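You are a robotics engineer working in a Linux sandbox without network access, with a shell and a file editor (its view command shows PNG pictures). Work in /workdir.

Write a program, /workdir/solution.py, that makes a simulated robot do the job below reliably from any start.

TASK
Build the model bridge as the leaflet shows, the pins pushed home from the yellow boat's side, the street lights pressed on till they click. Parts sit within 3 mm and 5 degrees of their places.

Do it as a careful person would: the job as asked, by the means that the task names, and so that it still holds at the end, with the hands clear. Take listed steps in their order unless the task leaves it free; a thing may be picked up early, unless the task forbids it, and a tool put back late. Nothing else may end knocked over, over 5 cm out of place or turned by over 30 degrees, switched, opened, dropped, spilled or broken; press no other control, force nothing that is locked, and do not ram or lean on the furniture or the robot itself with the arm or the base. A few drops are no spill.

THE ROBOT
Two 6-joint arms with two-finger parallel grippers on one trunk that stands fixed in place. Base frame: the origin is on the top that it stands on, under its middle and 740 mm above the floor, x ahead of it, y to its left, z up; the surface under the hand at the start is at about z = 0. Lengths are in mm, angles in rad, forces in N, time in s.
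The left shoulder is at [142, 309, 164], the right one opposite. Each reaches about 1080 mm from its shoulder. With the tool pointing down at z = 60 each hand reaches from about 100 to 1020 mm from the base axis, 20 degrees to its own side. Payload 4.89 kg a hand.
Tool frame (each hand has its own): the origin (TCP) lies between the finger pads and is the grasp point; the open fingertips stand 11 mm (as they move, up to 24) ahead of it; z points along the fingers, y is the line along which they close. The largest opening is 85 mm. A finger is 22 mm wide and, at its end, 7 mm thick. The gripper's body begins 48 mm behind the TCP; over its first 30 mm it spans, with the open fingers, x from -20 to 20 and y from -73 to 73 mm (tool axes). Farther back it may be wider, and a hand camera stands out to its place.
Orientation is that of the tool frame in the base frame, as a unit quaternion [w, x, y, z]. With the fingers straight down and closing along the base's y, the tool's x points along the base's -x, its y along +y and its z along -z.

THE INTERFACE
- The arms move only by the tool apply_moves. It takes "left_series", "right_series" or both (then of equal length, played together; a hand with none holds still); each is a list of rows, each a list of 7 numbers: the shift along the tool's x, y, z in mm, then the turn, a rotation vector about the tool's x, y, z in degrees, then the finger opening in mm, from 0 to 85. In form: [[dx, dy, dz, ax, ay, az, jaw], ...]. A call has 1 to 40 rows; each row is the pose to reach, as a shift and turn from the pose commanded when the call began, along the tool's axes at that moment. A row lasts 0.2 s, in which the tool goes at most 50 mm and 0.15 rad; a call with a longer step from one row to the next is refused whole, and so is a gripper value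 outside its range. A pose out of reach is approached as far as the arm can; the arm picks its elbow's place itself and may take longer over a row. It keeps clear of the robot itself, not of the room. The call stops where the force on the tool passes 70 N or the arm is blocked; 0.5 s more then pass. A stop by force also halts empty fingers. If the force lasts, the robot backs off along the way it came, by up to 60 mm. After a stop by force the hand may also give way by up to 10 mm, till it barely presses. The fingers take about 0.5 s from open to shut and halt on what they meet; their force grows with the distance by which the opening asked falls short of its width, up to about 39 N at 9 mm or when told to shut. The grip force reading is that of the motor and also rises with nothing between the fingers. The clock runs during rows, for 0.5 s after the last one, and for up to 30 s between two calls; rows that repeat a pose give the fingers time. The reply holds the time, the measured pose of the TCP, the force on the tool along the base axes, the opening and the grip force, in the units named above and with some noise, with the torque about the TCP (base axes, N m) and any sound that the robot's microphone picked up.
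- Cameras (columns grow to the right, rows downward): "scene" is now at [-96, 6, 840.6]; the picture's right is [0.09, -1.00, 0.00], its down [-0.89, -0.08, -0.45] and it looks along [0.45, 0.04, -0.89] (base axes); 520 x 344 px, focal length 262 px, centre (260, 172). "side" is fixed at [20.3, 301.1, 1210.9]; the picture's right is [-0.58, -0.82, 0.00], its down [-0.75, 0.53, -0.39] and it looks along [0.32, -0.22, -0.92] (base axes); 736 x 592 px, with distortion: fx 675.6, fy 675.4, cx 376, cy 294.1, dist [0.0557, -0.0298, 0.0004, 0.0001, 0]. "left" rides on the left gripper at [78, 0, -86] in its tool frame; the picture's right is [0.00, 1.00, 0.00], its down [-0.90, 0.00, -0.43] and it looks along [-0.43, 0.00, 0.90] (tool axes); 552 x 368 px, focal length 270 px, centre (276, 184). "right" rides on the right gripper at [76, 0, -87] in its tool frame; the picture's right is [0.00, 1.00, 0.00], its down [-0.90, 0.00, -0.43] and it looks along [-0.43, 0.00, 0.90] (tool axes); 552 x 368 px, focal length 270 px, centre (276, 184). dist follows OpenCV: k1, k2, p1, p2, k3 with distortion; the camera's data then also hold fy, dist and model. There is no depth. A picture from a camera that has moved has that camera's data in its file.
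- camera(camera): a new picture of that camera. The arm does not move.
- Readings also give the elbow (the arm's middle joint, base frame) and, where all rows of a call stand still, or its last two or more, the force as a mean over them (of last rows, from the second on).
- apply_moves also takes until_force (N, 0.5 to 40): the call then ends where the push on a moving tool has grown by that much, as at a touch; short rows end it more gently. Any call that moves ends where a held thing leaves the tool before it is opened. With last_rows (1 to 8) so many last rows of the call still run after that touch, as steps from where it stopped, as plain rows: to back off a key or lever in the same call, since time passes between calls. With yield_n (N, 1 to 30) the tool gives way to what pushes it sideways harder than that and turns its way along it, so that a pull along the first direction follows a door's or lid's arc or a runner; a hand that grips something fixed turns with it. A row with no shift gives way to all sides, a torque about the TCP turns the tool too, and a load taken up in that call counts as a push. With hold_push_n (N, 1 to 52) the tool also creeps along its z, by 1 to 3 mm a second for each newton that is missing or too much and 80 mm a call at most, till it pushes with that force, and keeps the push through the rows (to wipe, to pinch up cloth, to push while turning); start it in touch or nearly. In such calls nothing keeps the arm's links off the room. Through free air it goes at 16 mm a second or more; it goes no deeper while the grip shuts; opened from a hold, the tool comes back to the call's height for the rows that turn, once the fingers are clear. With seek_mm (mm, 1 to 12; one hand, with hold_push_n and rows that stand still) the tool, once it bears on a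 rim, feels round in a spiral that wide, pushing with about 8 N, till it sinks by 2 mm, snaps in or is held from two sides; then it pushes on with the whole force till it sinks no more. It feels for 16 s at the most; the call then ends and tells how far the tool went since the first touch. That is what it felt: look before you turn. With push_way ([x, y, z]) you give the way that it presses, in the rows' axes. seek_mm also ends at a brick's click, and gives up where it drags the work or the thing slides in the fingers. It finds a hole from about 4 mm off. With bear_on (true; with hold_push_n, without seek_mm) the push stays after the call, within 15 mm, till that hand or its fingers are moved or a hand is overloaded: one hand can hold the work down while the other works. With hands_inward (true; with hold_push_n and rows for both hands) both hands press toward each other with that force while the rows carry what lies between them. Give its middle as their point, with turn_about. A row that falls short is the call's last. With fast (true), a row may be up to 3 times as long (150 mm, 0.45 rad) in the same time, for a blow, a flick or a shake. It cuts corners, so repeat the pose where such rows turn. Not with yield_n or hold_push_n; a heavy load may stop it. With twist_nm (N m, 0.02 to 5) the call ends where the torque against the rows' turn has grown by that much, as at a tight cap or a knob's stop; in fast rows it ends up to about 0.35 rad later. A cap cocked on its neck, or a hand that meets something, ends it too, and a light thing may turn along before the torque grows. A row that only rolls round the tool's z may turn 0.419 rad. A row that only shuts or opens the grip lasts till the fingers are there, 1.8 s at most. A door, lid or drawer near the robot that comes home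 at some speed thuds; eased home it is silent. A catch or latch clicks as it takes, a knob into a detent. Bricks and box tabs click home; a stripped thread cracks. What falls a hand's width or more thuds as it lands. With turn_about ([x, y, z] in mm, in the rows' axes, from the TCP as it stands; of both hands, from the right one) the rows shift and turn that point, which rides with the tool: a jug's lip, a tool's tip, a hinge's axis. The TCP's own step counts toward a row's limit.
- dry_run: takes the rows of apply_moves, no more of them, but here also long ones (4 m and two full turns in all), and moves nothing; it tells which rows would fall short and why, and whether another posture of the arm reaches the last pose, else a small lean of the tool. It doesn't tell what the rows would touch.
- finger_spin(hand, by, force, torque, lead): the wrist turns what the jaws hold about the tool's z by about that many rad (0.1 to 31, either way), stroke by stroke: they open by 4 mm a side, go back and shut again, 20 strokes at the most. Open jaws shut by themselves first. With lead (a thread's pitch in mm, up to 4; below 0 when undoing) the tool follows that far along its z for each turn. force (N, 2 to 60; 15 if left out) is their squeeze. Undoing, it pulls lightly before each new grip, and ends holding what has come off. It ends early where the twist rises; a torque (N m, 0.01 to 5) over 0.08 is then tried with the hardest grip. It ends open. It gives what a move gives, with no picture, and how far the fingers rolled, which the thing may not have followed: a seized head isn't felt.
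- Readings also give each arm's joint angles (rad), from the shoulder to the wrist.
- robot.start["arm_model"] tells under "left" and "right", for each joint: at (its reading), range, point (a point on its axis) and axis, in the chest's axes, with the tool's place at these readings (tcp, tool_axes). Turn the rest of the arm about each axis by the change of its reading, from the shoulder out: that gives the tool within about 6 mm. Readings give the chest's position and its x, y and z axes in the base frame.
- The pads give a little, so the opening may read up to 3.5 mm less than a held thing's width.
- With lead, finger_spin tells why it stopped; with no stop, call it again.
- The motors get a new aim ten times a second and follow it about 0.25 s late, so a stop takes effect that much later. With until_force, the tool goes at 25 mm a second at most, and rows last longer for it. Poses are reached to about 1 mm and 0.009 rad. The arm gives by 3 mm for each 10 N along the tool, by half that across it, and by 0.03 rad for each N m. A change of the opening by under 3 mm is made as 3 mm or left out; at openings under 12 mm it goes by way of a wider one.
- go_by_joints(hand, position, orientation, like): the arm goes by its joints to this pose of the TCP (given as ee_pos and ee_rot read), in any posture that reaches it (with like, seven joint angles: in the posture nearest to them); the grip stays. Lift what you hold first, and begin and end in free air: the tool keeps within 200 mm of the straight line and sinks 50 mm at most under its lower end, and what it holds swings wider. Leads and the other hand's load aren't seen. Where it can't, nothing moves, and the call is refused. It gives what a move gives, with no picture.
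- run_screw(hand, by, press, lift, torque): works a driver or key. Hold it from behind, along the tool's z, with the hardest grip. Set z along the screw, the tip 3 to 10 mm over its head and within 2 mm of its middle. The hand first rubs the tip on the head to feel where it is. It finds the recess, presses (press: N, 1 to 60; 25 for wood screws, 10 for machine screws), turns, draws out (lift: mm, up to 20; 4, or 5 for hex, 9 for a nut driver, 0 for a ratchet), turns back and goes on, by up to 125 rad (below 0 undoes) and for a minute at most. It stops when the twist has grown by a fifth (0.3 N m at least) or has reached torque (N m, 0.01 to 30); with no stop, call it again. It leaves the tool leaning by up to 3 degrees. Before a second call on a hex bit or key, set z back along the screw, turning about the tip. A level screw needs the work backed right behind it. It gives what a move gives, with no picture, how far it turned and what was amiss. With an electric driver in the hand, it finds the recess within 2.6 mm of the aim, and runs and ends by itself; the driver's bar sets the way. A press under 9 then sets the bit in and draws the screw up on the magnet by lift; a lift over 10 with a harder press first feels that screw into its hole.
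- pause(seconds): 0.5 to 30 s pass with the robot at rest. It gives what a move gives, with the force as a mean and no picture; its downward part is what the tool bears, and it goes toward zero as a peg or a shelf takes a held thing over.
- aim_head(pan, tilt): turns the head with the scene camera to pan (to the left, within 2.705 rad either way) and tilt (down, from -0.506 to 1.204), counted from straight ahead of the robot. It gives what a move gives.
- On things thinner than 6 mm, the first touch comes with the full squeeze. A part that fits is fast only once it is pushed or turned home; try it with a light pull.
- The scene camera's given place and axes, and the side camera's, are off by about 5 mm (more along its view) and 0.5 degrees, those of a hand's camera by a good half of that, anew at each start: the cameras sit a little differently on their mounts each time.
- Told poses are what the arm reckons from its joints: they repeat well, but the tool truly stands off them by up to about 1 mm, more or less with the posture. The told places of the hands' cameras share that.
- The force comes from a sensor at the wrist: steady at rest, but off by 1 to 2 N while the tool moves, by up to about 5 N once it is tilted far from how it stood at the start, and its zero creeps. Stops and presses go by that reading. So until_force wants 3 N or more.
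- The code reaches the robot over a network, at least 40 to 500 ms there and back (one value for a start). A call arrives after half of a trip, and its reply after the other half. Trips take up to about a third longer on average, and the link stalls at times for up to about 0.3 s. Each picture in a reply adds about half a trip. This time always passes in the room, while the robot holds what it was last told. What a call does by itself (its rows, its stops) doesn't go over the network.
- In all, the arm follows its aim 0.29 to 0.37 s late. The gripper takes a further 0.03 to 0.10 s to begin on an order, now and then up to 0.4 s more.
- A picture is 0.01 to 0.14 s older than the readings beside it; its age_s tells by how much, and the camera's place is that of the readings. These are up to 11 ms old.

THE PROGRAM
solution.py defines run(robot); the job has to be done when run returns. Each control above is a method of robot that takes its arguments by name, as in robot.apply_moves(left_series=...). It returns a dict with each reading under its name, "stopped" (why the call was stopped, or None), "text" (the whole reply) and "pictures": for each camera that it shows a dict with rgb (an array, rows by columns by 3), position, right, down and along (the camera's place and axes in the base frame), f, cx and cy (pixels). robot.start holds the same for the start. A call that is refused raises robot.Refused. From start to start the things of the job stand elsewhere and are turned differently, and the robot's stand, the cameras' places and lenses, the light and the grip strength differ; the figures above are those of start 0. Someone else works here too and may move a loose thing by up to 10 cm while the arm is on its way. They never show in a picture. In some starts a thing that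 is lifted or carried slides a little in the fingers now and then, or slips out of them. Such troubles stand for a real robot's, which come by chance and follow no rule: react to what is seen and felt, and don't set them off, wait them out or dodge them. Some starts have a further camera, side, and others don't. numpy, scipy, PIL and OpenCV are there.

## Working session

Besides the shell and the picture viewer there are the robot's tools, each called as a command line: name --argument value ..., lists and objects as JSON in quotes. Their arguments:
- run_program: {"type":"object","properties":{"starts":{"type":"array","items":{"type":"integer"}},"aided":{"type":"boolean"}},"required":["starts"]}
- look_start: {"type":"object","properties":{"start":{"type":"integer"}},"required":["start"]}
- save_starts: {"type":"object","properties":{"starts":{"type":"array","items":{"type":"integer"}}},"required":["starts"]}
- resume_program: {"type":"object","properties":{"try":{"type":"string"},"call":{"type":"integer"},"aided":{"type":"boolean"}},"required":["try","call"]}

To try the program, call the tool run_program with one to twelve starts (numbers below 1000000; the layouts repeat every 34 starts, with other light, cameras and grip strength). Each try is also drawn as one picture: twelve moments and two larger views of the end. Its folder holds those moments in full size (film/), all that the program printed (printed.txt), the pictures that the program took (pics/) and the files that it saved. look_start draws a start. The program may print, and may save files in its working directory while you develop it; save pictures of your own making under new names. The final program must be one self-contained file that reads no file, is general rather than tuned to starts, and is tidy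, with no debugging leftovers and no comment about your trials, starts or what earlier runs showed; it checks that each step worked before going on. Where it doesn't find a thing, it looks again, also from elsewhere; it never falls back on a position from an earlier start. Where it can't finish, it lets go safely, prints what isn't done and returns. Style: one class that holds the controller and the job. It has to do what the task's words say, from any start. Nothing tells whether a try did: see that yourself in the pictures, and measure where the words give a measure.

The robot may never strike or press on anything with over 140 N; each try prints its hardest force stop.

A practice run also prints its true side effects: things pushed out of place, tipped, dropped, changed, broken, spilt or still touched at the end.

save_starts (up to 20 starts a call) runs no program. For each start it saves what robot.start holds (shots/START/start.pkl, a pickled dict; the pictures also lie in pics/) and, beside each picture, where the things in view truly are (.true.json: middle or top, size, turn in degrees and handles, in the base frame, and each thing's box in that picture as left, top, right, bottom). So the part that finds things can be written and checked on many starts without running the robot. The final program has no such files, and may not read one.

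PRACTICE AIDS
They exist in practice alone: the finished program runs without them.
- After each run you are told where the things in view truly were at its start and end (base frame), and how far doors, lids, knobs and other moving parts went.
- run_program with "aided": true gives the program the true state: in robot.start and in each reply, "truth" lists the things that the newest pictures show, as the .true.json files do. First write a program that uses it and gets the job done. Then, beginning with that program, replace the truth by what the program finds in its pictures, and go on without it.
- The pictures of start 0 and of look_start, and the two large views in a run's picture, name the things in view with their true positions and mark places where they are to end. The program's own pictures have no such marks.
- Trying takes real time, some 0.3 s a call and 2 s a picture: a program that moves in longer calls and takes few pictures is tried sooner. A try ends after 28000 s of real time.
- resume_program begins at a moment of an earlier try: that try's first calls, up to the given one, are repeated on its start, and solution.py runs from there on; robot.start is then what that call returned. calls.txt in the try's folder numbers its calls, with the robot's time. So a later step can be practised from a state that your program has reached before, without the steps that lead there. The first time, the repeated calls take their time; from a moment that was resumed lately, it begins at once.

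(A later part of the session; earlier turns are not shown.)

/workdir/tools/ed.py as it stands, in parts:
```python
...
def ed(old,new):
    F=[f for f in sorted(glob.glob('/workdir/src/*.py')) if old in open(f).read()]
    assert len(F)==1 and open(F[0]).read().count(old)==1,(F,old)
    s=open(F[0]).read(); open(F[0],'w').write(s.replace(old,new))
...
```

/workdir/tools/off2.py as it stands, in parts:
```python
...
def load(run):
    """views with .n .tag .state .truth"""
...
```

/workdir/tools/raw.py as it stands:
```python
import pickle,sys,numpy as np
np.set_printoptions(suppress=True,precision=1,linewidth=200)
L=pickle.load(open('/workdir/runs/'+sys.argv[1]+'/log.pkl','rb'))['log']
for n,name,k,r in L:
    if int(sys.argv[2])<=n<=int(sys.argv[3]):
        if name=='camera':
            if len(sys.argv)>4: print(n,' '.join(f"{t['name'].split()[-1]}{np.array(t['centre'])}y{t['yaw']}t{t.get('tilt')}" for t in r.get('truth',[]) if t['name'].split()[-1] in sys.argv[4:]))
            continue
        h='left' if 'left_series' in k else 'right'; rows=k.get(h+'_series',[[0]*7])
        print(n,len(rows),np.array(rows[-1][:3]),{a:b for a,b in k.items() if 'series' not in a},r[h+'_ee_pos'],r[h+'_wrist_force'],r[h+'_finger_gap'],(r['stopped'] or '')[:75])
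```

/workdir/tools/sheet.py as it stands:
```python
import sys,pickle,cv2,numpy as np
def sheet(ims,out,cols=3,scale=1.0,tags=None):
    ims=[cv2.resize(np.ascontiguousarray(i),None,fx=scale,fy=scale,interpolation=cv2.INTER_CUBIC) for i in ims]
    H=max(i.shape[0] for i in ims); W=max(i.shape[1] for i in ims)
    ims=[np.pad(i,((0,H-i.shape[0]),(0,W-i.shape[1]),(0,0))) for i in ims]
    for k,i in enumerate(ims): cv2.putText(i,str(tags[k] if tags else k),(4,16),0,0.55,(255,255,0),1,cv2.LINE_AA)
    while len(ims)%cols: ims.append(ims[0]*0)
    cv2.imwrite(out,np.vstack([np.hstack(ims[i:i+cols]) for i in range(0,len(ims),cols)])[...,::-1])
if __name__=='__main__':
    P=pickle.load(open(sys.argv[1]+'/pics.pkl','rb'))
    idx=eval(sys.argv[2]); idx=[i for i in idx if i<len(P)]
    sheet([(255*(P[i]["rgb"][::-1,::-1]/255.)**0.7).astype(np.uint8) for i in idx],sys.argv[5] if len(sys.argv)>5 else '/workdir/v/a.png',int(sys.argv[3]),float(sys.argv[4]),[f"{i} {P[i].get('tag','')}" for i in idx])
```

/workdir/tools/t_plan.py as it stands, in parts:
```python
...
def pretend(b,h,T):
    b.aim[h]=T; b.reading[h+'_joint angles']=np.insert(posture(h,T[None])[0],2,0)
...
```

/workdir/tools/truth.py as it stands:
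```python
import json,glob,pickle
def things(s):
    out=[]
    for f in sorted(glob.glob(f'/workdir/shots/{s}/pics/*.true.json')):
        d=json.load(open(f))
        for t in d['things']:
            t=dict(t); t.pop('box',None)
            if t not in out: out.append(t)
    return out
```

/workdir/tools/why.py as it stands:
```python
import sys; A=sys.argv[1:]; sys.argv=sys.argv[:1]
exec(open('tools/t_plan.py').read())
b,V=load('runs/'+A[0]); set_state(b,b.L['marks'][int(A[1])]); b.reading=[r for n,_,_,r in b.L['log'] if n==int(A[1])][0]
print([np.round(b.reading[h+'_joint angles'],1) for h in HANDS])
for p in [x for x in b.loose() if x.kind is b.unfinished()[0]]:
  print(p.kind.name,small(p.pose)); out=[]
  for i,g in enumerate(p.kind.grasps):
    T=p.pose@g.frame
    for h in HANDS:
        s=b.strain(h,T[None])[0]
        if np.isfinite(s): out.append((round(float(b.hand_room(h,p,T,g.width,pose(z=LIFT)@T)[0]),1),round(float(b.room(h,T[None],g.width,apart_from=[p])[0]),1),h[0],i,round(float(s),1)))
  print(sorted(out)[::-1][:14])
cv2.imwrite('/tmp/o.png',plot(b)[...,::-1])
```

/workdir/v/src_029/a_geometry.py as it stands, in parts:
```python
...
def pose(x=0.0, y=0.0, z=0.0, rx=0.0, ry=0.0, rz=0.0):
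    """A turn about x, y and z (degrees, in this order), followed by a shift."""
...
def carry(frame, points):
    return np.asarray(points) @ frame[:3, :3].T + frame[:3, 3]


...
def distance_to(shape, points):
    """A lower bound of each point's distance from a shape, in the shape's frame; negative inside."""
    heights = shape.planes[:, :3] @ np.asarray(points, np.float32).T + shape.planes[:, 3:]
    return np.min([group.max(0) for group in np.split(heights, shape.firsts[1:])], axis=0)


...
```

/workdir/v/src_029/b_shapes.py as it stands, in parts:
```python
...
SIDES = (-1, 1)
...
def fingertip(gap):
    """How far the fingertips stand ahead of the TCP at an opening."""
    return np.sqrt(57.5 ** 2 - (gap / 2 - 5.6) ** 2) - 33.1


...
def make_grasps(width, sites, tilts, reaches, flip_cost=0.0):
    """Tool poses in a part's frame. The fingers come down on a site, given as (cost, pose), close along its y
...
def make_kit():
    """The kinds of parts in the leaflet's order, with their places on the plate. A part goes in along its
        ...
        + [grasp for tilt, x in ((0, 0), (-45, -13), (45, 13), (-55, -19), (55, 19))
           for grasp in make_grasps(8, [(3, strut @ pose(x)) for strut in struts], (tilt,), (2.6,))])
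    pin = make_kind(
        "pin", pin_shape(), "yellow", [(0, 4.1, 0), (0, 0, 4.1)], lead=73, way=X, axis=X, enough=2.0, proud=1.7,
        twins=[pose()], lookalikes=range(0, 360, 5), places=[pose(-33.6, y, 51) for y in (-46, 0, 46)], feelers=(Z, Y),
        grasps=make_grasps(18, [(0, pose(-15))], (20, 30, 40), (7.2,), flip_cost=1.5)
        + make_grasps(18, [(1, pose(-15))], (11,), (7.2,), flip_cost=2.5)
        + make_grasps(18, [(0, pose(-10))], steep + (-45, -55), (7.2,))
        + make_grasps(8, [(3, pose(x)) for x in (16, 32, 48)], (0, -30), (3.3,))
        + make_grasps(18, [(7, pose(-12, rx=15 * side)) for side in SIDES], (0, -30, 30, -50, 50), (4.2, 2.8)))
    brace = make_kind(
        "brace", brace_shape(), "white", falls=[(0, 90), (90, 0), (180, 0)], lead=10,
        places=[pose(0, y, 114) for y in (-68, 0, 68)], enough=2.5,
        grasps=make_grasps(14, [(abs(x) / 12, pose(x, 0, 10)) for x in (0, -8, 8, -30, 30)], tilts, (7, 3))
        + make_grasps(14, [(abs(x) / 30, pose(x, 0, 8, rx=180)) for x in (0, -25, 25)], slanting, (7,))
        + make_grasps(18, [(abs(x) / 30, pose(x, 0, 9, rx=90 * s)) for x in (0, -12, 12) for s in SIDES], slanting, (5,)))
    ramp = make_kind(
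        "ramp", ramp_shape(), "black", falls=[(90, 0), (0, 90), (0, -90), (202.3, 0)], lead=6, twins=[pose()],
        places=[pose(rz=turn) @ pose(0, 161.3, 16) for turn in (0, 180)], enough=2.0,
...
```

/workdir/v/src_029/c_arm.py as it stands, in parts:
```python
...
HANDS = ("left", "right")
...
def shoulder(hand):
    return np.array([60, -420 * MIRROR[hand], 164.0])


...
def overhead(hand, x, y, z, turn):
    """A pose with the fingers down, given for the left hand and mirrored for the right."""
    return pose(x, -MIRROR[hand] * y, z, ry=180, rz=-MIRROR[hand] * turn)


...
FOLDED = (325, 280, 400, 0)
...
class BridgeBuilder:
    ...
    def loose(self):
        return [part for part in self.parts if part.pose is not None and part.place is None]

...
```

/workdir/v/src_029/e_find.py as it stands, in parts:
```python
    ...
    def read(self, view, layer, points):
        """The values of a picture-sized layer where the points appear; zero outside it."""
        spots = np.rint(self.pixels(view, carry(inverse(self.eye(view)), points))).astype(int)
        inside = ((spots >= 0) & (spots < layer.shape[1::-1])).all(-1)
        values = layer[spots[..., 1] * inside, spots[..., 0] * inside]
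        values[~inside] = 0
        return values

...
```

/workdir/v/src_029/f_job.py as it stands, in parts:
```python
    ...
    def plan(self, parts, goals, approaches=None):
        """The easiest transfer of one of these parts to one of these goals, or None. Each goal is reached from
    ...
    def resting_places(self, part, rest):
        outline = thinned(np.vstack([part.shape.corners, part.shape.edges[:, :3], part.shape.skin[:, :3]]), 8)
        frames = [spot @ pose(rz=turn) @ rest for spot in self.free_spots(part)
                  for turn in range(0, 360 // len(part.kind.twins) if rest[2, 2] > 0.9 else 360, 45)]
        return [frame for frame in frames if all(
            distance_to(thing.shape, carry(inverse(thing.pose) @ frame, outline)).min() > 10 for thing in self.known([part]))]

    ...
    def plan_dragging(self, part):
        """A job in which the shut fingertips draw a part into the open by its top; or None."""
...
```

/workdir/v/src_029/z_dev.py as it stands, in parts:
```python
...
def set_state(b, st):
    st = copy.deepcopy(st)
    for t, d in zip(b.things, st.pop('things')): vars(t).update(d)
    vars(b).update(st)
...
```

```bash
cd /workdir && cat src/c_arm.py; sed -n 246,262p runs/030_start117/calls.txt | cut -c1-200; cat tools/pics.py
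```

```text
# ---------------------------------------------------------------------------------------- the arms

HANDS = ("left", "right")
OTHER = {"left": "right", "right": "left"}
MIRROR = {"left": -1, "right": 1}
JOINT_LIMITS = np.radians([(-165, -90, 10, -62, 20, -170), (165, 105, 158.5, 268, 160, 170)])
TRUNK_BALLS = 18
FOREARM_BALLS = 27
HEAD_POST = np.array([(0, 0, z, 55) for z in (0, 35, 70)] + [(x, 0, 95, 42) for x in (0, -45, -90, -135)]
                     + [(-70, 0, z, 34) for z in range(200, 400, 35)]
                     + [(-135, 0, z, 42) for z in range(140, 840, 50)], float)
BALL = turned(2, (-1, 0.2), (-0.6, 0.85), (0, 1.05), (0.6, 0.85), (1, 0.2))


def shoulder(hand):
    return np.array([60, -420 * MIRROR[hand], 164.0])


def posture(hand, tools):
    """The joint angles for tool poses; a row is NaN where the arm cannot take the pose."""
    sign, forward, across = MIRROR[hand], tools[:, :3, 2], tools[:, :3, 0]
    wrist = tools[:, :3, 3] - 242 * forward - shoulder(hand)
    with np.errstate(invalid="ignore"):
        heading = np.arctan2(wrist[:, 1], wrist[:, 0]) - sign * np.arcsin(134 / np.hypot(wrist[:, 0], wrist[:, 1]))
        outward = np.c_[np.cos(heading), np.sin(heading), np.zeros(len(tools))]
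        link = unit(np.cross(forward, np.cross(Z, outward)))
        out, up = np.sum((wrist - 100 * link) * outward, axis=1), wrist[:, 2] - 100 * link[:, 2]
        elbow = np.arccos((out ** 2 + up ** 2 - 425 ** 2 - 392 ** 2) / (2 * 425 * 392))
    lift = np.arctan2(out, up) - np.arctan2(392 * np.sin(elbow), 425 + 392 * np.cos(elbow))
    pitch = np.arctan2(-link[:, 2], np.sum(link * outward, axis=1))
    sway = np.arccos(np.clip(sign * np.sum(forward * np.cross(Z, outward), axis=1), -1, 1))
    roll = sign * np.arctan2(np.sum(np.cross(across, link) * forward, axis=1), -np.sum(link * across, axis=1))
    angles = np.c_[np.angle(np.exp(1j * sign * heading)), lift, elbow, lift + elbow - pitch, sway, roll]
    angles[~((angles > JOINT_LIMITS[0]) & (angles < JOINT_LIMITS[1])).all(1)] = np.nan
    return angles


def arm_at(hand, angles):
    """The tool poses for rows of joint angles, and balls (x, y, z, radius) that cover the arm."""
    sign = MIRROR[hand]
    heading, lift, bend, turn, sway, roll = angles.T[:, :, None]
    outward = np.cos(heading) * X + np.sin(sign * heading) * Y
    inward = sign * np.cross(Z, outward)
    base = np.tile(shoulder(hand), (len(angles), 1))
    elbow = base + 425 * (np.sin(lift) * outward + np.cos(lift) * Z)
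    cuff = elbow + 392 * (np.sin(lift + bend) * outward + np.cos(lift + bend) * Z)
    link = np.cos(lift + bend - turn) * outward - np.sin(lift + bend - turn) * Z
    wrist = cuff + 134 * inward + 100 * link
    forward = np.cos(sway) * inward + np.sin(sway) * sign * np.cross(inward, link)
    across = -np.cos(roll) * link - np.sin(sign * roll) * np.cross(forward, link)
    tools = np.tile(np.eye(4), (len(angles), 1, 1))
    tools[:, :3] = np.stack([across, np.cross(forward, across), forward, wrist + 242 * forward], axis=2)
    limbs = [(base - 104 * Z, base, 1, 78), (base - 140 * Z, base + 20 * Z, 5, 64),
             (base + 50 * inward, base + 150 * inward, 3, 65),
             (base + 138 * inward, elbow + 138 * inward, 9, 52), (elbow + 7 * inward, cuff + 7 * inward, 9, 40),
             (cuff - 13 * inward, cuff + 127 * inward, 5, 40), (wrist - 120 * link, wrist, 4, 40),
             (wrist - 20 * forward, wrist + 90 * forward, 4, 40)]
    return tools, np.concatenate([np.insert(np.linspace(a, b, count, axis=1), 3, radius, axis=2)
                                  for a, b, count, radius in limbs], axis=1)


def gap_between(first, second):
    """The least distance between two sets of balls, for each row of them."""
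    a, b = first[..., :3], second[..., :3].swapaxes(-1, -2)
    squares = np.sum(a ** 2, axis=-1, keepdims=True) - 2 * a @ b + np.sum(b ** 2, axis=-2, keepdims=True)
    return (np.sqrt(np.abs(squares)) - first[..., 3:] - second[..., None, :, 3]).min(axis=(-1, -2))


def swing(hand, start, end):
    """The poses of a move by the joints that keeps to an even slope, or None."""
    first, last = posture(hand, np.array([start, end]))
    if np.isnan(first + last).any():
        return None
    tools = arm_at(hand, np.linspace(first, last, 400))[0]
    tools[:, 2, 3] = np.linspace(start[2, 3], end[2, 3], 400)
    steps = np.linalg.inv(tools[:-1]) @ tools[1:]
    rows = np.cumsum(np.maximum(np.linalg.norm(steps[:, :3, 3], axis=1) / 35, angle_of(steps) / 0.11))
    count = int(rows[-1]) + 1
    return tools[1:][np.searchsorted(rows, rows[-1] * (np.arange(1, count + 1) / count))]


def way_up(tool):
    """The shift that lifts a part clear. Beside the foot of an arm it leans away from that."""
    away = min(((tool[:3, 3] - shoulder(hand)) * (1, 1, 0) for hand in HANDS), key=np.linalg.norm)
    return LIFT * (Z + 0.6 * unit(away) * (np.linalg.norm(away) < 150))


def overhead(hand, x, y, z, turn):
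    """A pose with the fingers down, given for the left hand and mirrored for the right."""
    return pose(x, -MIRROR[hand] * y, z, ry=180, rz=-MIRROR[hand] * turn)


SIDEWAYS = 1080.0
ON_TABLE = (10, 10, 0, 0, 0, 0.2)
ANYHOW = (6, 6, 6, 0.12, 0.12, 0.12)
FEELERS = 1.3 * np.array([(0, 0), (1, 0), (-1, 0), (0, 1), (0, -1), (1, 1), (-1, -1), (1, -1), (-1, 1), (2, 0), (-2, 0)])
HOVER = 45.0
LIFT = 40.0
FOLDED = (325, 280, 400, 0)
PARKED = (-240, 425, 400, -155)
PARKED_BALLS = {hand: arm_at(hand, posture(hand, overhead(hand, *PARKED)[None]))[1][0] for hand in HANDS}
SURVEY = [(380, 400, 320, 110), (520, 450, 320, 0), (360, 390, 300, -130), (480, 150, 320, 0), (330, 170, 240, -90),
          (250, 0, 240, 0), (330, -100, 240, 90), (170, 150, 300, 40)]


class BridgeBuilder:
    """Holds the controller and the job. A step that does not work out raises RuntimeError."""

    def __init__(self, robot):
        self.robot = robot
        self.reading = robot.start
        self.aim = {hand: self.tool(hand) for hand in HANDS}
        self.jaw = {hand: 85.0 for hand in HANDS}
        self.mounts = {hand: [] for hand in HANDS}
        self.mount_error = {hand: np.eye(4) for hand in HANDS}
        self.wood = {}
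        self.table = None
        self.plate_lost = False
        self.setbacks = 0
        self.chance = np.random.default_rng(0)
        self.kit = make_kit()
        self.plate, self.leaflet, self.cradle, self.rack = scenery = [*map(self.new_thing, make_scenery())]
        self.parts = [self.new_thing(kind) for kind in self.kit for _ in kind.places]
        self.things = scenery + self.parts

    @staticmethod
    def new_thing(kind):
        return Record(kind=kind, shape=kind.shape, pose=None, hand=None, grasp=None, place=None, failed=[],
                      width=0.0, hard_to_see=False, fallen=False, clicked=False)

    def known(self, apart_from=()):
        return [thing for thing in self.things
                if thing.pose is not None and not any(thing is other for other in apart_from)]

    def loose(self):
        return [part for part in self.parts if part.pose is not None and part.place is None]

    def held(self, hand):
        return next((part for part in self.parts if part.hand == hand), None)

    # -------------------------------------------------------------------------- readings and moves

    def tool(self, hand):
        result = pose(*self.reading[hand + "_ee_pos"])
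        result[:3, :3] = Rotation.from_quat(np.roll(self.reading[hand + "_ee_rot"], -1)).as_matrix()
        return result

    def gap(self, hand):
        return float(np.clip(self.reading[hand + "_finger_gap"], 0, 85))

    def force(self, hand):
        return np.array(self.reading[hand + "_wrist_force"])

    def balls(self, hand):
        return arm_at(hand, np.delete(self.reading[hand + "_joint angles"], 2)[None])[1][0]

    def send(self, hand, poses, **options):
        """Plays poses as rows and tells whether they ran to the end."""
        for first in range(0, len(poses), 24):
            steps = inverse(self.aim[hand]) @ np.array(poses[first:first + 24])
            rows = np.c_[steps[:, :3, 3], np.degrees(turn_of(steps)), np.full(len(steps), self.jaw[hand])]
            start, before = self.aim[hand], self.tool(hand)
            try:
                self.reading = self.robot.apply_moves(**{hand + "_series": rows.tolist()}, **options)
            except self.robot.Refused as refusal:
                raise RuntimeError(f"a move was refused: {refusal}") from refusal
            stopped, went = self.reading["stopped"] or "", (self.tool(hand) - before)[:3, 3]
            self.aim[hand] = start @ twist([*steps[-1, :3, 3], *turn_of(steps[-1])])
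            load = self.held(hand)
            if load and any(sound in self.reading["text"] for sound in ("snap", "click")):
                load.clicked = True
            if load and (self.gap(hand) < load.width - 5 or "left the tool" in stopped):
                self.aim[hand] = self.tool(hand)
                load.hand, load.pose, load.fallen = None, self.tool(hand) @ inverse(load.grasp), True
                raise RuntimeError(f"the {load.kind.name} slipped out of the fingers")
            if "hold_push_n" in options:
                self.aim[hand] = pose(*went) @ start
            elif stopped and "until_force" in options:
                way = unit(self.aim[hand][:3, 3] - start[:3, 3])
                self.aim[hand] = pose(*way * (went @ way)) @ start
                return False
            elif stopped or "out of reach" in self.reading["text"] and not agree(self.tool(hand), self.aim[hand], 4):
                self.aim[hand] = self.tool(hand)
                raise RuntimeError(f"the {hand} arm did not get where it was sent")
        return True

    def slide(self, hand, goal, step=35.0, rest=0, **options):
        """Moves straight to a pose, allowing for how far the tool now stands off its aim."""
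        poses = line(self.aim[hand], goal @ inverse(self.tool(hand)) @ self.aim[hand], step)
        return self.send(hand, [*poses] + [poses[-1]] * rest, **options)

    def shift(self, hand, by, step=35.0, rest=0, **options):
        return self.slide(hand, pose(*by) @ self.tool(hand), step, rest, **options)

    def settle(self, hand, goal):
        for _ in range(3):
            if agree(self.tool(hand), goal, 0.55):
                break
            self.slide(hand, goal, step=10.0, rest=1)

    def set_jaw(self, hand, opening):
        self.jaw[hand] = float(min(opening, 85))
        self.send(hand, [self.aim[hand]] * 3)

    def room(self, hand, tools, gap, load=None, apart_from=(), other_arm=None):
        """How much room, up to 30 mm, the arm, the hand and its load have at each of these tool poses. The other
        arm is taken to be parked, unless its balls are given."""
        angles = posture(hand, tools)
        if np.isnan(angles).any():
            return np.full(len(tools), -np.inf)
        balls = arm_at(hand, angles)[1].astype(np.float32)
        points = hand_points(round(gap))
        if load is not None:
            corners = thinned(np.vstack([load.shape.corners, load.shape.edges[:, :3]]), 6)
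            points, apart_from = np.vstack([points, carry(inverse(load.grasp), corners)]), [*apart_from, load]
        points = np.insert(points @ tools[:, :3, :3].swapaxes(1, 2) + tools[:, None, :3, 3], 3, 0, axis=2)
        probes = np.concatenate([points.astype(np.float32), balls[:, TRUNK_BALLS:]], axis=1)
        few = np.concatenate([probes[:, :16], probes[:, 16:points.shape[1]:4]], axis=1)
        others = np.vstack([HEAD_POST, PARKED_BALLS[OTHER[hand]] if other_arm is None else other_arm]).astype(np.float32)
        wall = self.table[0][1] if self.table else np.inf
        result = np.min([gap_between(few, balls[:, :FOREARM_BALLS]), gap_between(few, others),
                         gap_between(balls[:, FOREARM_BALLS:], balls[:, :TRUNK_BALLS]),
                         gap_between(balls, others), wall - (probes[..., 0] + probes[..., 3]).max(1),
                         SIDEWAYS - (abs(probes[..., 1]) + probes[..., 3]).max(1)], axis=0) - 25
        result = np.minimum(np.minimum(result, 30), 5 * (probes[..., 2] - probes[..., 3]).min(1) - 5)
        for thing in self.known(apart_from):
            local = carry(inverse(thing.pose).astype(np.float32), probes[..., :3])
            outside = np.abs(local - thing.shape.middle) - np.ptp(thing.shape.corners, axis=0) / 2
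            near = np.maximum(np.maximum(outside[..., 0], outside[..., 1]), outside[..., 2]) < 1.3 * probes[..., 3] + 30
            if near.any():
                np.minimum.at(result, np.nonzero(near)[0], distance_to(thing.shape, local[near]) - 1.3 * probes[near][:, 3])
        return np.where(self.may_head(hand, angles[:, 0]), result, -np.inf)

    def may_head(self, hand, headings):
        """Which headings an arm can turn to without sweeping its shoulder's housing into a tall part nearby."""
        allowed, now = np.full(len(headings), True), self.reading[hand + "_joint angles"][0]
        for part in self.loose():
            tops = carry(part.pose, part.shape.corners) - shoulder(hand)
            tops = tops[(tops[:, 2] > -90) & (np.linalg.norm(tops[:, :2], axis=1) < 212)]
            if len(tops) and part.hand is None:
                x, y, _ = tops.mean(0)
                clash = np.arctan2(-x, MIRROR[hand] * y)
                allowed &= np.sign(now - clash) * (headings - clash) > min(70 / np.hypot(x, y), abs(now - clash) - 0.02)
        return allowed

    def route(self, hand, goal, opening):
        """The lowest clear way to a pose, in two legs: up, and then across and down with a new opening."""
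        load, other_arm = self.held(hand), self.balls(OTHER[hand])
        start, gaps = self.aim[hand], (self.gap(hand), opening or self.gap(hand))

        def room(tools, gap=max(gaps)):
            return -np.inf if tools is None else self.room(hand, np.array(tools), gap, load, (), other_arm).min()

        def rise(end, gap, height):
            least = min(room([end], gap) - 2, 8)
            outward = unit((end[:3, 3] - shoulder(hand)) * (1, 1, 0))
            for away in (0 * Z, -60 * end[:3, 2], 80 * outward + 30 * Z, -150 * end[:3, 2]):
                backed = pose(*away) @ end
                tools = [end, *line(end, backed), *line(backed, pose(z=max(0, height - backed[2, 3])) @ backed)]
                if room(tools, gap) > least:
                    return tools

        if room([goal], gaps[1]) < -8:
            raise RuntimeError(f"there is no room for the {hand} arm")
        if np.linalg.norm((goal - start)[:2, 3]) < 25 and room(line(start, goal)) > min(room([start, goal]) - 2, 8):
            return [start], [*line(start, goal)]
        for height in np.arange(max(min(start[2, 3], goal[2, 3]), 60 if load else 160), 480, 25):
            up, down = rise(start, gaps[0], height), rise(goal, gaps[1], height)
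            if up is None or down is None:
                continue
            across = swing(hand, up[-1], down[-1])
            if room(across) > 18:
                return up, [*across, *down[::-1]]
        trees = [[start]], [[goal]]
        for attempt in range(600):
            tree, other = trees[attempt % 2], trees[1 - attempt % 2]
            branch, meeting = (side[-1 - int(self.chance.exponential(4)) % len(side)] for side in (tree, other))
            change = self.chance.normal((0, 0, 0.2 * (380 - branch[-1][2, 3]), 0, 0, 0), (55, 55, 40, 0.15, 0.15, 0.3))
            leg = swing(hand, branch[-1], nudged(branch[-1], 0 * Z, change))
            if room(leg) > min(room(branch[-1:]) - 0.5, 14):
                tree.append([*branch, *leg])
                link = swing(hand, leg[-1], meeting[-1])
                if room(link) > 14:
                    return [start], [*tree[-1], *link, *meeting[::-1]][::-1 if attempt % 2 else 1]
        raise RuntimeError(f"there is no clear way for the {hand} arm")

    def travel(self, hand, goal, above=0.0, opening=None):
        """Goes to a pose through free air, or only as far as the way stays above a height."""
        self.aim[hand][:3, 3] = self.tool(hand)[:3, 3]
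        up, onward = self.route(hand, goal, opening)
        while len(onward) > 1 and onward[-1][2, 3] < above:
            onward.pop()
        if opening and opening != self.jaw[hand]:
            self.send(hand, up)
            up, self.jaw[hand] = [], float(min(opening, 85))
        self.send(hand, up + onward + onward[-1:] * 2)

    def is_parked(self, hand):
        return self.reading[hand + "_joint angles"][0] > np.radians(140)

    def park(self, hand):
        """Swings an arm out of the way. It goes round by the inside, which keeps its shoulder off the table."""
        if not self.is_parked(hand):
            self.travel(hand, overhead(hand, *FOLDED))
            self.travel(hand, overhead(hand, *PARKED))

    def use(self, hand):
        self.park(OTHER[hand])
        if self.is_parked(hand):
            self.travel(hand, overhead(hand, *FOLDED))

246 558.9 s pause
247 569.8 s apply_moves
248 575.4 s apply_moves
249 575.7 s camera
250 582.0 s apply_moves
251 582.3 s camera
252 584.0 s apply_moves
253 585.4 s apply_moves
254 586.7 s apply_moves
255 589.0 s apply_moves
256 590.3 s apply_moves
257 591.6 s apply_moves
258 592.9 s apply_moves
259 594.6 s apply_moves
260 596.3 s apply_moves
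261 598.6 s apply_moves
262 604.9 s apply_moves
# pics.py run:n ... (add + for overlay)
exec(open('/workdir/tools/off2.py').read())
ims=[];C={}
for a in sys.argv[1:]:
    r,n=a.rstrip('+').split(':')
    if r not in C: C={r:load('runs/'+r)}
    b,V=C[r]; v=at(b,V,int(n))
    im=draw(b,v,None,1) if a.endswith('+') else (255*(v.image/255.)**0.7).astype(np.uint8)[::-1,::-1]
    im=np.ascontiguousarray(im); cv2.putText(im,f'{r}:{v.n}',(4,16),0,.5,(255,255,0),1); ims.append(cv2.resize(im,(480,320),interpolation=cv2.INTER_AREA))
c=2 if len(ims) in(2,4) else min(3,len(ims))
while len(ims)%c: ims.append(0*ims[0])
cv2.imwrite('/tmp/o.png',np.vstack([np.hstack(ims[i:i+c]) for i in range(0,len(ims),c)])[...,::-1])
```

```bash
cd /workdir && export OMP_NUM_THREADS=1; python tools/pics.py 030_start117:251+ 030_start117:263 030_start117:266 030_start117:269 && cp /tmp/o.png /tmp/o1.png; python tools/raw.py 030_start117 251 260 pin | cut -c1-260 | head -30;  python tools/why.py 030_start117 246
```

```text
251 pin[309.  15.  51.]y-90.0t2 pin[ 183. -386.    7.]y-156.0t4 pin[310. -31.  51.]y-90.0t0
252 3 [-0.9  2.1 10.6] {} [157.9, -302.5, 54.9] [-1.6, 4.3, 0.8] 27.5 
253 2 [ 0.9 -0.1 -0.3] {} [157.9, -302.8, 56.0] [-1.8, 4.0, 0.7] 27.5 
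254 2 [-0.  -0.5  0.3] {} [159.0, -302.4, 55.1] [-1.6, 3.7, 0.5] 27.5 
255 7 [ 0.5  0.9 34.8] {'until_force': 7} [163.7, -329.2, 32.6] [-2.0, 3.8, 0.8] 27.5 
256 2 [-1.1 -0.3 -0.5] {} [163.6, -328.0, 31.5] [-1.7, 3.6, 1.1] 27.5 
257 2 [ 0.4  0.4 -0.3] {} [162.6, -327.5, 32.5] [-1.9, 3.2, 0.7] 27.5 
258 2 [ 0.4 -0.5  0.8] {} [163.6, -328.0, 32.6] [-2.0, 3.3, 0.2] 27.5 
259 3 [0. 0. 0.] {} [163.6, -328.0, 32.6] [-1.9, 3.3, 0.1] 0.0 
260 3 [0. 0. 0.] {} [163.6, -328.0, 32.6] [-2.2, 3.2, 0.3] 26.7 
[array([ 2.7, -0.5,  0. ,  1.8,  1.3,  1.6, -0. ]), array([ 1. ,  0.1,  0. ,  2.2,  2.4,  1.9, -2.1])]
pin [ 172.1 -362.2    8.9][  2.44   3.6  -68.16]
[(8.5, 11.8, 'r', 53, 2.5), (5.4, 11.7, 'r', 52, 2.6), (3.1, 7.4, 'r', 51, 2.5), (3.1, 7.4, 'r', 50, 2.6), (-0.7, 2.9, 'l', 44, 1.9), (-1.4, 2.0, 'l', 42, 1.9), (-inf, -6.9, 'l', 36, 1.2), (-inf, -7.4, 'l', 34, 1.2), (-inf, -8.5, 'l', 4, 2.3), (-inf, -8.8, 'l', 72, 3.4), (-inf, -9.5, 'l', 70, 3.4), (-inf, -14.0, 'l', 2, 1.7), (-inf, -16.4, 'l', 16, 1.7), (-inf, -18.7, 'l', 0, 1.2)]
```

View /tmp/o1.png

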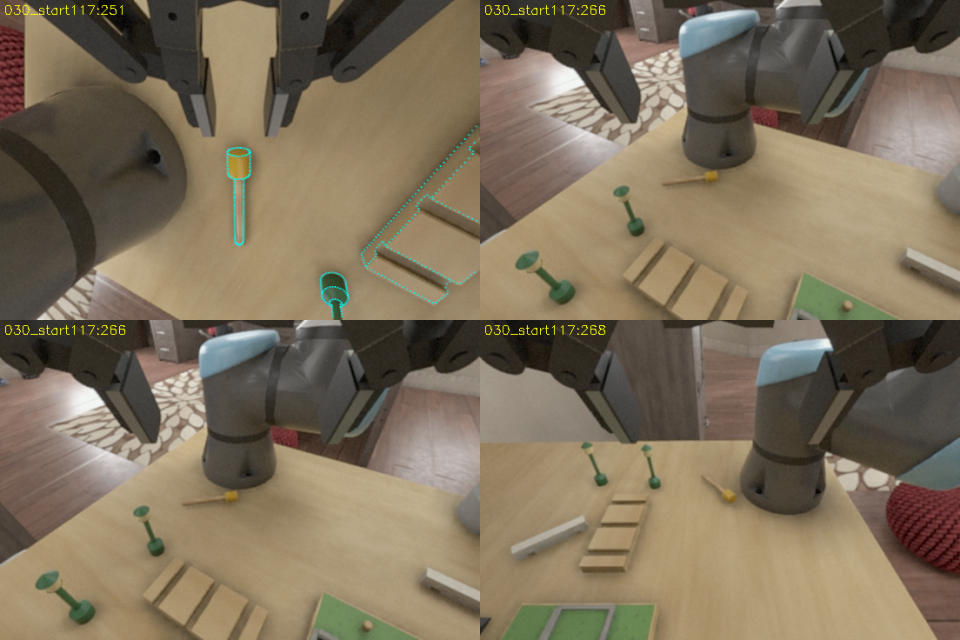

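View /tmp/o.png

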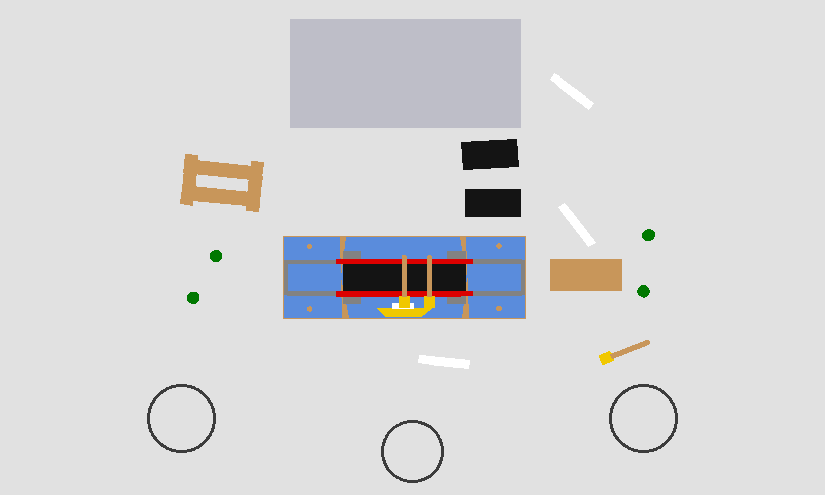

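```bash
cd /workdir && export OMP_NUM_THREADS=1; cat tools/ed.py; cat tools/t_plan.py; cat tools/t_moved.py; cat tools/plan_all.sh
```

```text
import glob
def ed(old,new):
    F=[f for f in sorted(glob.glob('/workdir/src/*.py')) if old in open(f).read()]
    assert len(F)==1 and open(F[0]).read().count(old)==1,(F,old)
    s=open(F[0]).read(); open(F[0],'w').write(s.replace(old,new))
def put(new,name=None):
    """replace a whole def (method or function) by name"""
    import re
    new=new.strip('\n')+'\n' if new else ''; name=name or re.search(r'def (\w+)',new).group(1); n=0
    for f in sorted(glob.glob('/workdir/src/[a-y]_*.py')):
        s=open(f).read(); m=re.search(r'^(?: *@.*\n)?( *)def '+name+r'\(.*\n(?:(?:\n*\1 .*\n))*',s,re.M)
        if m: open(f,'w').write(s[:m.start()]+new+s[m.end()+(not new):]); n+=1
    assert n==1,(name,n)
exec(open('tools/off2.py').read())
def pretend(b,h,T):
    b.aim[h]=T; b.reading[h+'_joint angles']=np.insert(posture(h,T[None])[0],2,0)
def play(b,s,verbose=False,drop=None):
    out=[]; t0=time.time(); last=None; n=0
    for h in HANDS: pretend(b,h,overhead(h,*FOLDED))
    for kind in b.kit:
        while True:
            parts=[x for x in b.known() if x.kind is kind and x.place is None]
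            if not parts: break
            if drop: drop(b,kind,parts,out)
            n+=1
            j=b.next_job([p for p in parts if p.fallen] or parts) if n<45 else None
            if j is None: p=([p for p in parts if p.fallen] or parts)[0]; out.append(f'NOPLAN {kind.name} {p.pose[:2,3].round()}'); p.place=b.free_places(kind)[0]; p.pose=b.plate.pose@p.place; continue
            if j.pull is not None: out.append(f'DRAG {j.part.kind.name} {j.part.pose[:2,3].round()}'); j.part.pose=pose(*j.pull)@j.part.pose; continue
            h=j.hand; S=j.part.pose@j.grasp; E=j.goal@j.grasp; note='p'
            try:
                if last and last!=h: b.route(last,overhead(last,*FOLDED),None); pretend(b,last,overhead(last,*FOLDED))
                if last!=h: pretend(b,h,overhead(h,*FOLDED))
                last=h; note='a'; pretend(b,OTHER[h],overhead(OTHER[h],*PARKED))
                b.reading[h+'_finger_gap']=j.opening; b.route(h,S@pose(z=-HOVER),j.opening)
                pretend(b,h,pose(z=LIFT)@S); j.part.hand=h; j.part.grasp=j.grasp; b.reading[h+'_finger_gap']=j.width; note='c'
                b.route(h,b.plate.pose@way_in(kind,j.place)[0]@j.grasp if j.place is not None else pose(z=25)@E,None); note='' if j.place is not None else f'DETOUR{E[:2,3].round()}up{j.goal[2,2]:.0f}'
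            except RuntimeError: note='NOROUTE'+note
            lean=np.degrees(np.arccos(min(1,-S[2,2])))
            if note or j.room<2 or lean>50 or verbose: out.append(f'{j.part.kind.name[-5:]} {h[0]} {S[:2,3].round()} l{lean:.0f} r{j.room:.1f} {note}')
            j.part.hand=None; j.part.pose=j.goal; j.part.place=j.place; pretend(b,h,E@pose(z=-60))
    print(s,len(b.known())-4,f'{time.time()-t0:.0f}s',' | '.join(out).replace('. ',' ').replace('.]',']').replace('[ ','['),flush=True)
if __name__=='__main__' and len(sys.argv)>1:
    for s in eval(sys.argv[1]): play(layout(s),s,len(sys.argv)>2)
import sys; A=sys.argv[1:]; sys.argv=sys.argv[:1]
exec(open('tools/t_plan.py').read())
def moved(seed):
    R=np.random.default_rng(seed); b=layout(seed%34)
    for i in R.permutation(len(b.loose()))[:5]:
        p=b.loose()[i]
        if p.kind.name=='truss' or p.pose[2,3]>10: continue
        for _ in range(200):
            T=pose(*carry(pose(rz=R.uniform(0,360)),R.uniform(40,100)*X))@nudged(p.pose,p.shape.middle,[0,0,0,0,0,R.normal(0,.3)])
            pts=carry(T,np.vstack([p.shape.skin[:,:3],p.shape.corners]))
            if b.on_table(T[:3,3],50) and all(distance_to(t.shape,carry(inverse(t.pose),pts)).min()>10 for t in b.known([p])) and min(np.linalg.norm(pts[:,:2]-c[:2],axis=1).min() for c in (shoulder('left'),shoulder('right'),0*Z))>90: p.pose=T; break
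    return b
if A:
  for s in eval(A[0]): play(moved(s),s)
cd /workdir; export OMP_NUM_THREADS=1
timeout 500 python tools/t_plan.py 'range(0,34,2)' > /tmp/p0.txt 2>&1 &
timeout 500 python tools/t_plan.py 'range(1,34,2)' > /tmp/p1.txt 2>&1; wait; sort -n /tmp/p0.txt /tmp/p1.txt | cut -c1-260
```

```bash
cd /workdir && export OMP_NUM_THREADS=1; cat > tools/t_overlap.py <<'E'
exec(open('tools/off2.py').read())
for k in make_kit():
    out=[]
    for i,g in enumerate(k.grasps):
        tip=fingertip(g.width); xs,zs=np.meshgrid(np.arange(-10.5,11),np.arange(tip-37,tip))
        a=min((distance_to(k.shape,carry(g.frame,np.c_[xs.ravel(),np.full(xs.size,s*g.width/2),zs.ravel()]))<(0.25 if k.axis is not None else .6)).sum() for s in SIDES)
        out.append(a)
    print(k.name,len(out),out[::2])
E
python tools/t_overlap.py | sed 's/np.int64//g; s/[()]//g'
```

```text
pier 226 [462, 308, 416, 256, 416, 256, 398, 220, 398, 220, 429, 238, 429, 238, 474, 365, 474, 365, 462, 308, 416, 256, 416, 256, 398, 220, 441, 332, 210, 552, 483, 218, 636, 494, 462, 308, 416, 256, 416, 256, 441, 332, 398, 220, 552, 483, 210, 636, 494, 218, 542, 414, 429, 269, 597, 511, 398, 220, 652, 525, 429, 210, 619, 409, 531, 275, 542, 414, 597, 511, 429, 269, 652, 525, 398, 220, 619, 409, 429, 210, 531, 275, 352, 292, 292, 259, 259, 244, 244, 234, 234, 352, 292, 292, 259, 259, 244, 244, 234, 234, 506, 473, 473, 506, 473, 431, 506, 431, 473, 462, 462, 462, 462]
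deck 112 [330, 242, 279, 188, 279, 188, 245, 144, 245, 144, 231, 120, 231, 120, 250, 136, 250, 136, 330, 242, 279, 188, 279, 188, 245, 144, 245, 144, 231, 120, 231, 120, 250, 136, 250, 136, 330, 242, 279, 188, 279, 188, 245, 144, 245, 144, 231, 120, 231, 120, 250, 136, 136, 330, 231, 231]
truss 94 [388, 352, 352, 340, 340, 362, 362, 426, 426, 352, 368, 368, 382, 382, 386, 415, 398, 468, 352, 368, 368, 382, 382, 415, 386, 468, 398, 154, 154, 154, 154, 45, 45, 45, 45, 45, 45, 45, 45, 50, 50, 50, 50, 50, 50, 50, 50]
pin 74 [58, 34, 20, 70, 80, 86, 86, 55, 55, 36, 25, 44, 17, 44, 17, 44, 17, 57, 57, 26, 15, 14, 4, 10, 1, 0, 0, 57, 57, 26, 15, 14, 4, 10, 1, 0, 0]
brace 234 [330, 242, 279, 188, 279, 188, 245, 144, 245, 144, 231, 120, 231, 120, 250, 136, 250, 136, 330, 242, 279, 188, 279, 188, 245, 144, 245, 144, 231, 120, 231, 120, 250, 136, 250, 136, 330, 242, 279, 188, 279, 188, 245, 144, 245, 144, 231, 120, 231, 120, 250, 136, 250, 136, 321, 242, 279, 188, 279, 188, 245, 144, 241, 140, 231, 120, 195, 84, 250, 136, 161, 48, 321, 242, 279, 188, 279, 188, 241, 140, 245, 144, 195, 84, 231, 120, 161, 48, 250, 136, 330, 231, 231, 285, 215, 183, 285, 183, 215, 264, 153, 153, 264, 153, 153, 264, 153, 105, 264, 153, 105, 264, 105, 153, 264, 105, 153]
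ramp 79 [408, 335, 387, 285, 412, 249, 513, 232, 601, 351, 283, 321, 231, 326, 192, 417, 170, 511, 589, 504, 596, 453, 593, 431, 547, 430, 489, 281, 218, 239, 166, 227, 121, 298, 98, 511, 739, 345, 3, 3]
street light 84 [41, 33, 26, 23, 22, 15, 23, 22, 15, 41, 33, 26, 23, 22, 15, 23, 22, 15, 41, 33, 26, 23, 22, 15, 23, 22, 15, 41, 33, 26, 23, 22, 15, 23, 22, 15, 21, 80, 70, 71, 56, 59]
```

```bash
cd /workdir && export OMP_NUM_THREADS=1; python - <<'E'
import sys; sys.path.insert(0,'tools')
from ed import *
ed('''        + make_grasps(8, [(3, pose(x)) for x in (16, 32, 48)], (0, -30), (3.3,))
        + make_grasps(18, [(7, pose(-12, rx=15 * side)) for side in SIDES], (0, -30, 30, -50, 50), (4.2, 2.8)))
''','''        + [grasp for tilt, corner in ((0, 0), (-30, -10), (30, 10), (-50, -12), (50, 12)) for grasp in
           make_grasps(8, [(3, pose(x + corner)) for x in (16, 32, 48)], (tilt,), (3.3,))
           + make_grasps(18, [(7, pose(corner - 10, rx=15 * side)) for side in SIDES], (tilt,), (4.2, 2.8))])
''')
E
python tools/t_overlap.py | sed 's/np.int64//g; s/[()]//g' | grep pin; python tools/why.py 030_start117 246;  python tools/why.py 030_start117 271
cat > tools/t_foot.py <<'E'
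import sys; A=sys.argv[1:]; sys.argv=sys.argv[:1]
exec(open('tools/t_plan.py').read())
b,V=load('runs/030_start117'); 
for r in eval(A[1]):
  for a in (-40,0,40,80):
    out=[]
    for yaw in range(0,360,45):
        set_state(b,b.L['marks'][246]); 
        for h in HANDS: pretend(b,h,overhead(h,*FOLDED))
        p=[x for x in b.loose() if x.kind.name==A[0]][0]
        for o in b.loose():
            if o is not p and o.kind.name=='pin': o.pose=None
        mid=p.shape.middle
        p.pose=pose(*(shoulder('right')*(1,1,0)+carry(pose(rz=a),r*X)),rz=a+yaw)@pose(*-carry(p.kind.upright,mid)[:2])@p.kind.upright
        d=np.linalg.norm((carry(p.pose,p.shape.corners)-shoulder('right'))[:,:2],axis=1).min()
        if d<85: out.append('.'); continue
        j=b.plan([p],b.resting_places(p,p.kind.upright))
        out.append(f'{j.hand[0]}{j.width}/{j.cost:.0f}' if j else 'DRAG' if b.plan_dragging(p) else 'NO')
    print(r,a,*out,flush=True)
E
timeout 500 python tools/t_foot.py pin '(110,125,140)'
```

```text
pin 92 [58, 34, 20, 70, 80, 86, 86, 55, 55, 36, 25, 44, 44, 44, 60, 60, 60, 60, 18, 17, 17, 28, 16, 28, 16, 17, 17, 17, 28, 16, 28, 16, 15, 15, 15, 25, 15, 25, 15, 15, 15, 15, 25, 15, 25, 15]
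[array([ 2.7, -0.5,  0. ,  1.8,  1.3,  1.6, -0. ]), array([ 1. ,  0.1,  0. ,  2.2,  2.4,  1.9, -2.1])]
pin [ 172.1 -362.2    8.9][  2.44   3.6  -68.16]
[(2.3, 4.9, 'r', 87, 2.5), (0.4, 4.4, 'r', 86, 2.6), (-1.9, 2.4, 'r', 85, 2.5), (-1.9, 2.4, 'r', 84, 2.6), (-inf, -1.3, 'l', 58, 1.9), (-inf, -2.2, 'l', 56, 1.9), (-inf, -7.0, 'l', 30, 1.2), (-inf, -7.6, 'l', 28, 1.2), (-inf, -8.5, 'l', 4, 2.3), (-inf, -14.0, 'l', 2, 1.7), (-inf, -16.4, 'l', 16, 1.7), (-inf, -18.1, 'l', 90, 3.4), (-inf, -18.6, 'l', 88, 3.5), (-inf, -18.7, 'l', 0, 1.2)]
[array([ 2.7, -0.5,  0. ,  1.8,  1.3,  1.6, -0. ]), array([ 1.5, -0.8,  0. ,  2.3,  1.3,  2. ,  2. ])]
pin [ 161.6 -389.1    8.9][  1.88   3.81 -52.57]
[(1.3, 1.4, 'r', 68, 3.3), (-inf, -8.8, 'l', 27, 1.7), (-inf, -9.9, 'l', 26, 1.3), (-inf, -14.8, 'r', 66, 3.3), (-inf, -21.5, 'l', 25, 1.7), (-inf, -22.8, 'l', 24, 1.2), (-inf, -25.4, 'r', 45, 2.0), (-inf, -25.4, 'r', 43, 2.0), (-inf, -28.4, 'l', 55, 2.4), (-inf, -29.0, 'l', 31, 1.8), (-inf, -29.3, 'l', 30, 1.3), (-inf, -29.7, 'l', 29, 1.8), (-inf, -30.0, 'l', 28, 1.3), (-inf, -31.1, 'l', 54, 2.0)]
110 -40 . . NO . . . NO .
110 0 . . NO . . . NO .
110 40 . . NO . . . NO .
110 80 . . NO . . . NO .
125 -40 . r8/7 r18/17 r18/13 . r18/2 l18/17 r8/11
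125 0 . r8/8 r18/17 r18/16 . l18/3 r18/16 l8/12
125 40 . r8/7 l18/17 l18/3 . l18/2 l18/16 l8/8
125 80 . r8/7 l18/16 l18/2 . l18/2 r18/17 l8/8
140 -40 r8/7 r8/6 r18/17 r18/5 r18/2 r18/2 l18/7 r8/10
140 0 l8/6 l8/7 r18/17 l18/8 l18/3 r18/7 l18/6 l8/7
140 40 l8/6 l8/6 l18/15 l18/3 r18/2 l18/2 l18/6 l8/6
140 80 l8/6 l8/6 l18/6 l18/2 l18/2 l18/2 l18/6 l8/6
```

```bash
cd /workdir && cat src/z_dev.py | head -110; cat mk.py; python mk.py dev resume=runs/030_start117:246 stop=2
```

```text
# ======================= development shim (not part of the final program)
import pickle, time, traceback, sys, base64, copy
np.set_printoptions(suppress=True, precision=1, linewidth=200)
RESUME = None
STOP_AFTER = None
def brief(T):
    return f"{T[:3,3].round(1)}{np.degrees(Rotation.from_matrix(T[:3,:3]).as_euler('xyz')).round(1)}"
def small(T):
    return f"{T[:3,3].round(1)}{np.degrees(turn_of(T)).round(1)}"
class Spy:
    def __init__(s, robot):
        s.robot, s.start, s.Refused, s.n, s.truth, s.log, s.t = robot, robot.start, robot.Refused, 0, [], [], 0
    def __getattr__(s, name):
        def call(**k):
            s.n += 1
            r = getattr(s.robot, name)(**k)
            s.t = r.get('time_s', s.t)
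            s.log.append((s.n, name, k, {a: b for a, b in r.items() if a != 'pictures'}))
            if name == 'camera': s.truth = r.get('truth') or []
            extra = [l for l in r['text'].split('\n') if l.strip() and not l.startswith(('left_', 'right_', 'time_s', 'chest', 'head pan'))]
            extra = [l for l in extra if 'joints allow' not in l and 'changed by as much' not in l]
            if name != 'camera' and extra: print('   !', s.n, extra)
            return r
        return call
def state_of(b):
    return copy.deepcopy(dict(things=[{k: v for k, v in vars(t).items() if k not in ('kind', 'shape')} for t in b.things],
        **{k: v for k, v in vars(b).items() if k in ('aim', 'jaw', 'idle', 'mounts', 'mount_error', 'wood', 'table')}))
def set_state(b, st):
    st = copy.deepcopy(st)
    for t, d in zip(b.things, st.pop('things')): vars(t).update(d)
    vars(b).update(st)
class Dev(BridgeBuilder):
    def __init__(s, robot):
        super().__init__(robot); s.views_, s.marks_, s.jobs_ = [], {}, 0
    def say(s, *a): print(f'[{s.robot.n} t{s.robot.t:.0f} c{time.process_time():.0f}]', *a, flush=True)
    def err(s, part, frame=None):
        frame = part.pose if frame is None else frame
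        c = carry(frame, part.shape.middle)
        L = [t for t in s.robot.truth if t['name'].split()[-1] == part.kind.name.split()[-1]]
        if not L: return ''
        t = min(L, key=lambda t: np.linalg.norm(t['centre'] - c))
        yaw = np.degrees(np.arctan2(frame[1, 0], frame[0, 0]))
        return f"true-est {(t['centre'] - c).round(1)} yaw {(t['yaw'] - yaw + 45) % 90 - 45:.1f} tilt {t.get('tilt')}"
    def look(s, hand):
        v = super().look(hand)
        s.views_.append((s.robot.n, sys._getframe(1).f_code.co_name, {k: x for k, x in vars(v).items() if k != 'image'}, state_of(s), s.robot.truth))
        return v
    def get_ready(s):
        if RESUME: return set_state(s, pickle.loads(base64.b64decode(RESUME)))
        super().get_ready()
        s.say('ready; missing', [t.kind.name for t in s.missing()], 'plate', brief(s.plate.pose), 'table', np.array(s.table).ravel())
    def search(s, thing, views, *a, **k):
        r = super().search(thing, views, *a, **k)
        if r[0] < 0.5 or s.jobs_: s.say('  search', thing.kind.name, round(r[0], 2), r[1] is not None and brief(r[1]))
        return r
    def next_job(s, parts):
        s.jobs_ += 1
        if STOP_AFTER and s.jobs_ > STOP_AFTER or s.setbacks > 7 or s.jobs_ > 34: raise KeyboardInterrupt
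        if s.robot.log and s.robot.log[-1][1] == 'camera': s.reading = s.robot.pause(seconds=0.5)
        s.marks_[s.robot.n] = state_of(s)
        j = super().next_job(parts)
        if j and j.pull is not None: s.say('JOB drag', j.part.kind.name, brief(j.tool), j.pull); return j
        s.say('JOB', j and f"{j.part.kind.name} {j.hand} from {brief(j.part.pose)} to {'place' + brief(j.place) if j.place is not None else 'table' + brief(j.goal)} grasp {brief(j.grasp)} room {np.round(j.room)}")
        return j
    def pick(s, job):
        before = job.part.pose
        r = super().pick(job)
        s.say('  picked', r, 'moved', job.part.pose is not None and small(inverse(before) @ job.part.pose), r and s.err(job.part), 'gap', s.gap(job.hand))
        return r
    def find_again(s, things, *a):
        s.say('  FIND AGAIN', [(t.kind.name, t.pose is not None and t.pose[:3, 3]) for t in things])
        return super().find_again(things, *a)
    def measure_grip(s, part, view):
        before = part.grasp
        r = super().measure_grip(part, view)
        s.say('  grip', small(before @ inverse(part.grasp)), s.err(part, view.tool @ inverse(part.grasp)), 'fits', round(s.fits(part, view.tool @ inverse(part.grasp), [view]), 2))
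        return r
    def follow_bridge(s, *a, **k):
        before = s.plate.pose
        super().follow_bridge(*a, **k); r = s.plate.pose
        if s.plate_lost or np.abs(r - before).max() > 1.5: s.say('  bridge', s.plate_lost and 'LOST' or small(inverse(before) @ r))
    def measure(s, job):
        r = super().measure(job); s.say('  offset', r[1]); return r
    def feel_in(s, hand, *a, **k):
        super().feel_in(hand, *a, **k); s.say('  feel short', round((a[0] - s.tool(hand))[:3, 3] @ a[1], 1), 'F', s.force(hand))
    def press_on(s, hand, *a, **k):
        before = s.tool(hand)
        r = super().press_on(hand, *a, **k); s.say('  press went', (s.tool(hand) - before)[:3, 3], 'F', s.force(hand), r); return r
    def push_home(s, hand, way, unloaded):
        before = s.tool(hand); super().push_home(hand, way, unloaded); s.say('  home went', round((s.tool(hand) - before)[:3, 3] @ way, 1), 'F', round((unloaded - s.force(hand)) @ way, 1))
    def sits_right(s, part, views):
        r = super().sits_right(part, views)
        if not views: return r
        f = s.refine(part, part.pose, views, (1, 1, 1, 0.02, 0.02, 0.01) if len(views) > 1 else (1, 1, 0.2, 0.006, 0.006, 0.01), [(5, 3), (3, 2)])
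        s.say('  sits', r, part.kind.name, small(inverse(part.pose) @ f), round(s.edge_share(part, f, views), 2), s.err(part))
        return r
def run(robot):
    b = Dev(Spy(robot))
    try: b.build()
    except BaseException: traceback.print_exc(file=sys.stdout)
    b.say('END')
    pickle.dump(dict(views=b.views_, marks=b.marks_, log=b.robot.log), open('log.pkl', 'wb'))
    print(' ' * 2500)
# python mk.py final | dev [stop=N] [resume=runs/xxx:call]
import sys,glob,pickle,base64
src=''.join(open(f).read() for f in sorted(glob.glob('/workdir/src/[a-y]_*.py')))
if sys.argv[1]!='final':
    d=open('/workdir/src/z_dev.py').read(); o=dict(a.split('=') for a in sys.argv[2:])
    if 'stop' in o: d=d.replace('STOP_AFTER = None','STOP_AFTER = '+o['stop'])
    if 'resume' in o:
        run,n=o['resume'].split(':'); st=pickle.load(open(run+'/log.pkl','rb'))['marks'][int(n)]
        d=d.replace('RESUME = None','RESUME = '+repr(base64.b64encode(pickle.dumps(st))))
    src+=d
    if 'extra' in o: src+=open(o['extra']).read()
compile(src,'solution.py','exec'); open('/workdir/solution.py','w').write(src); print(src.count('\n'),'lines')
1874 lines
```

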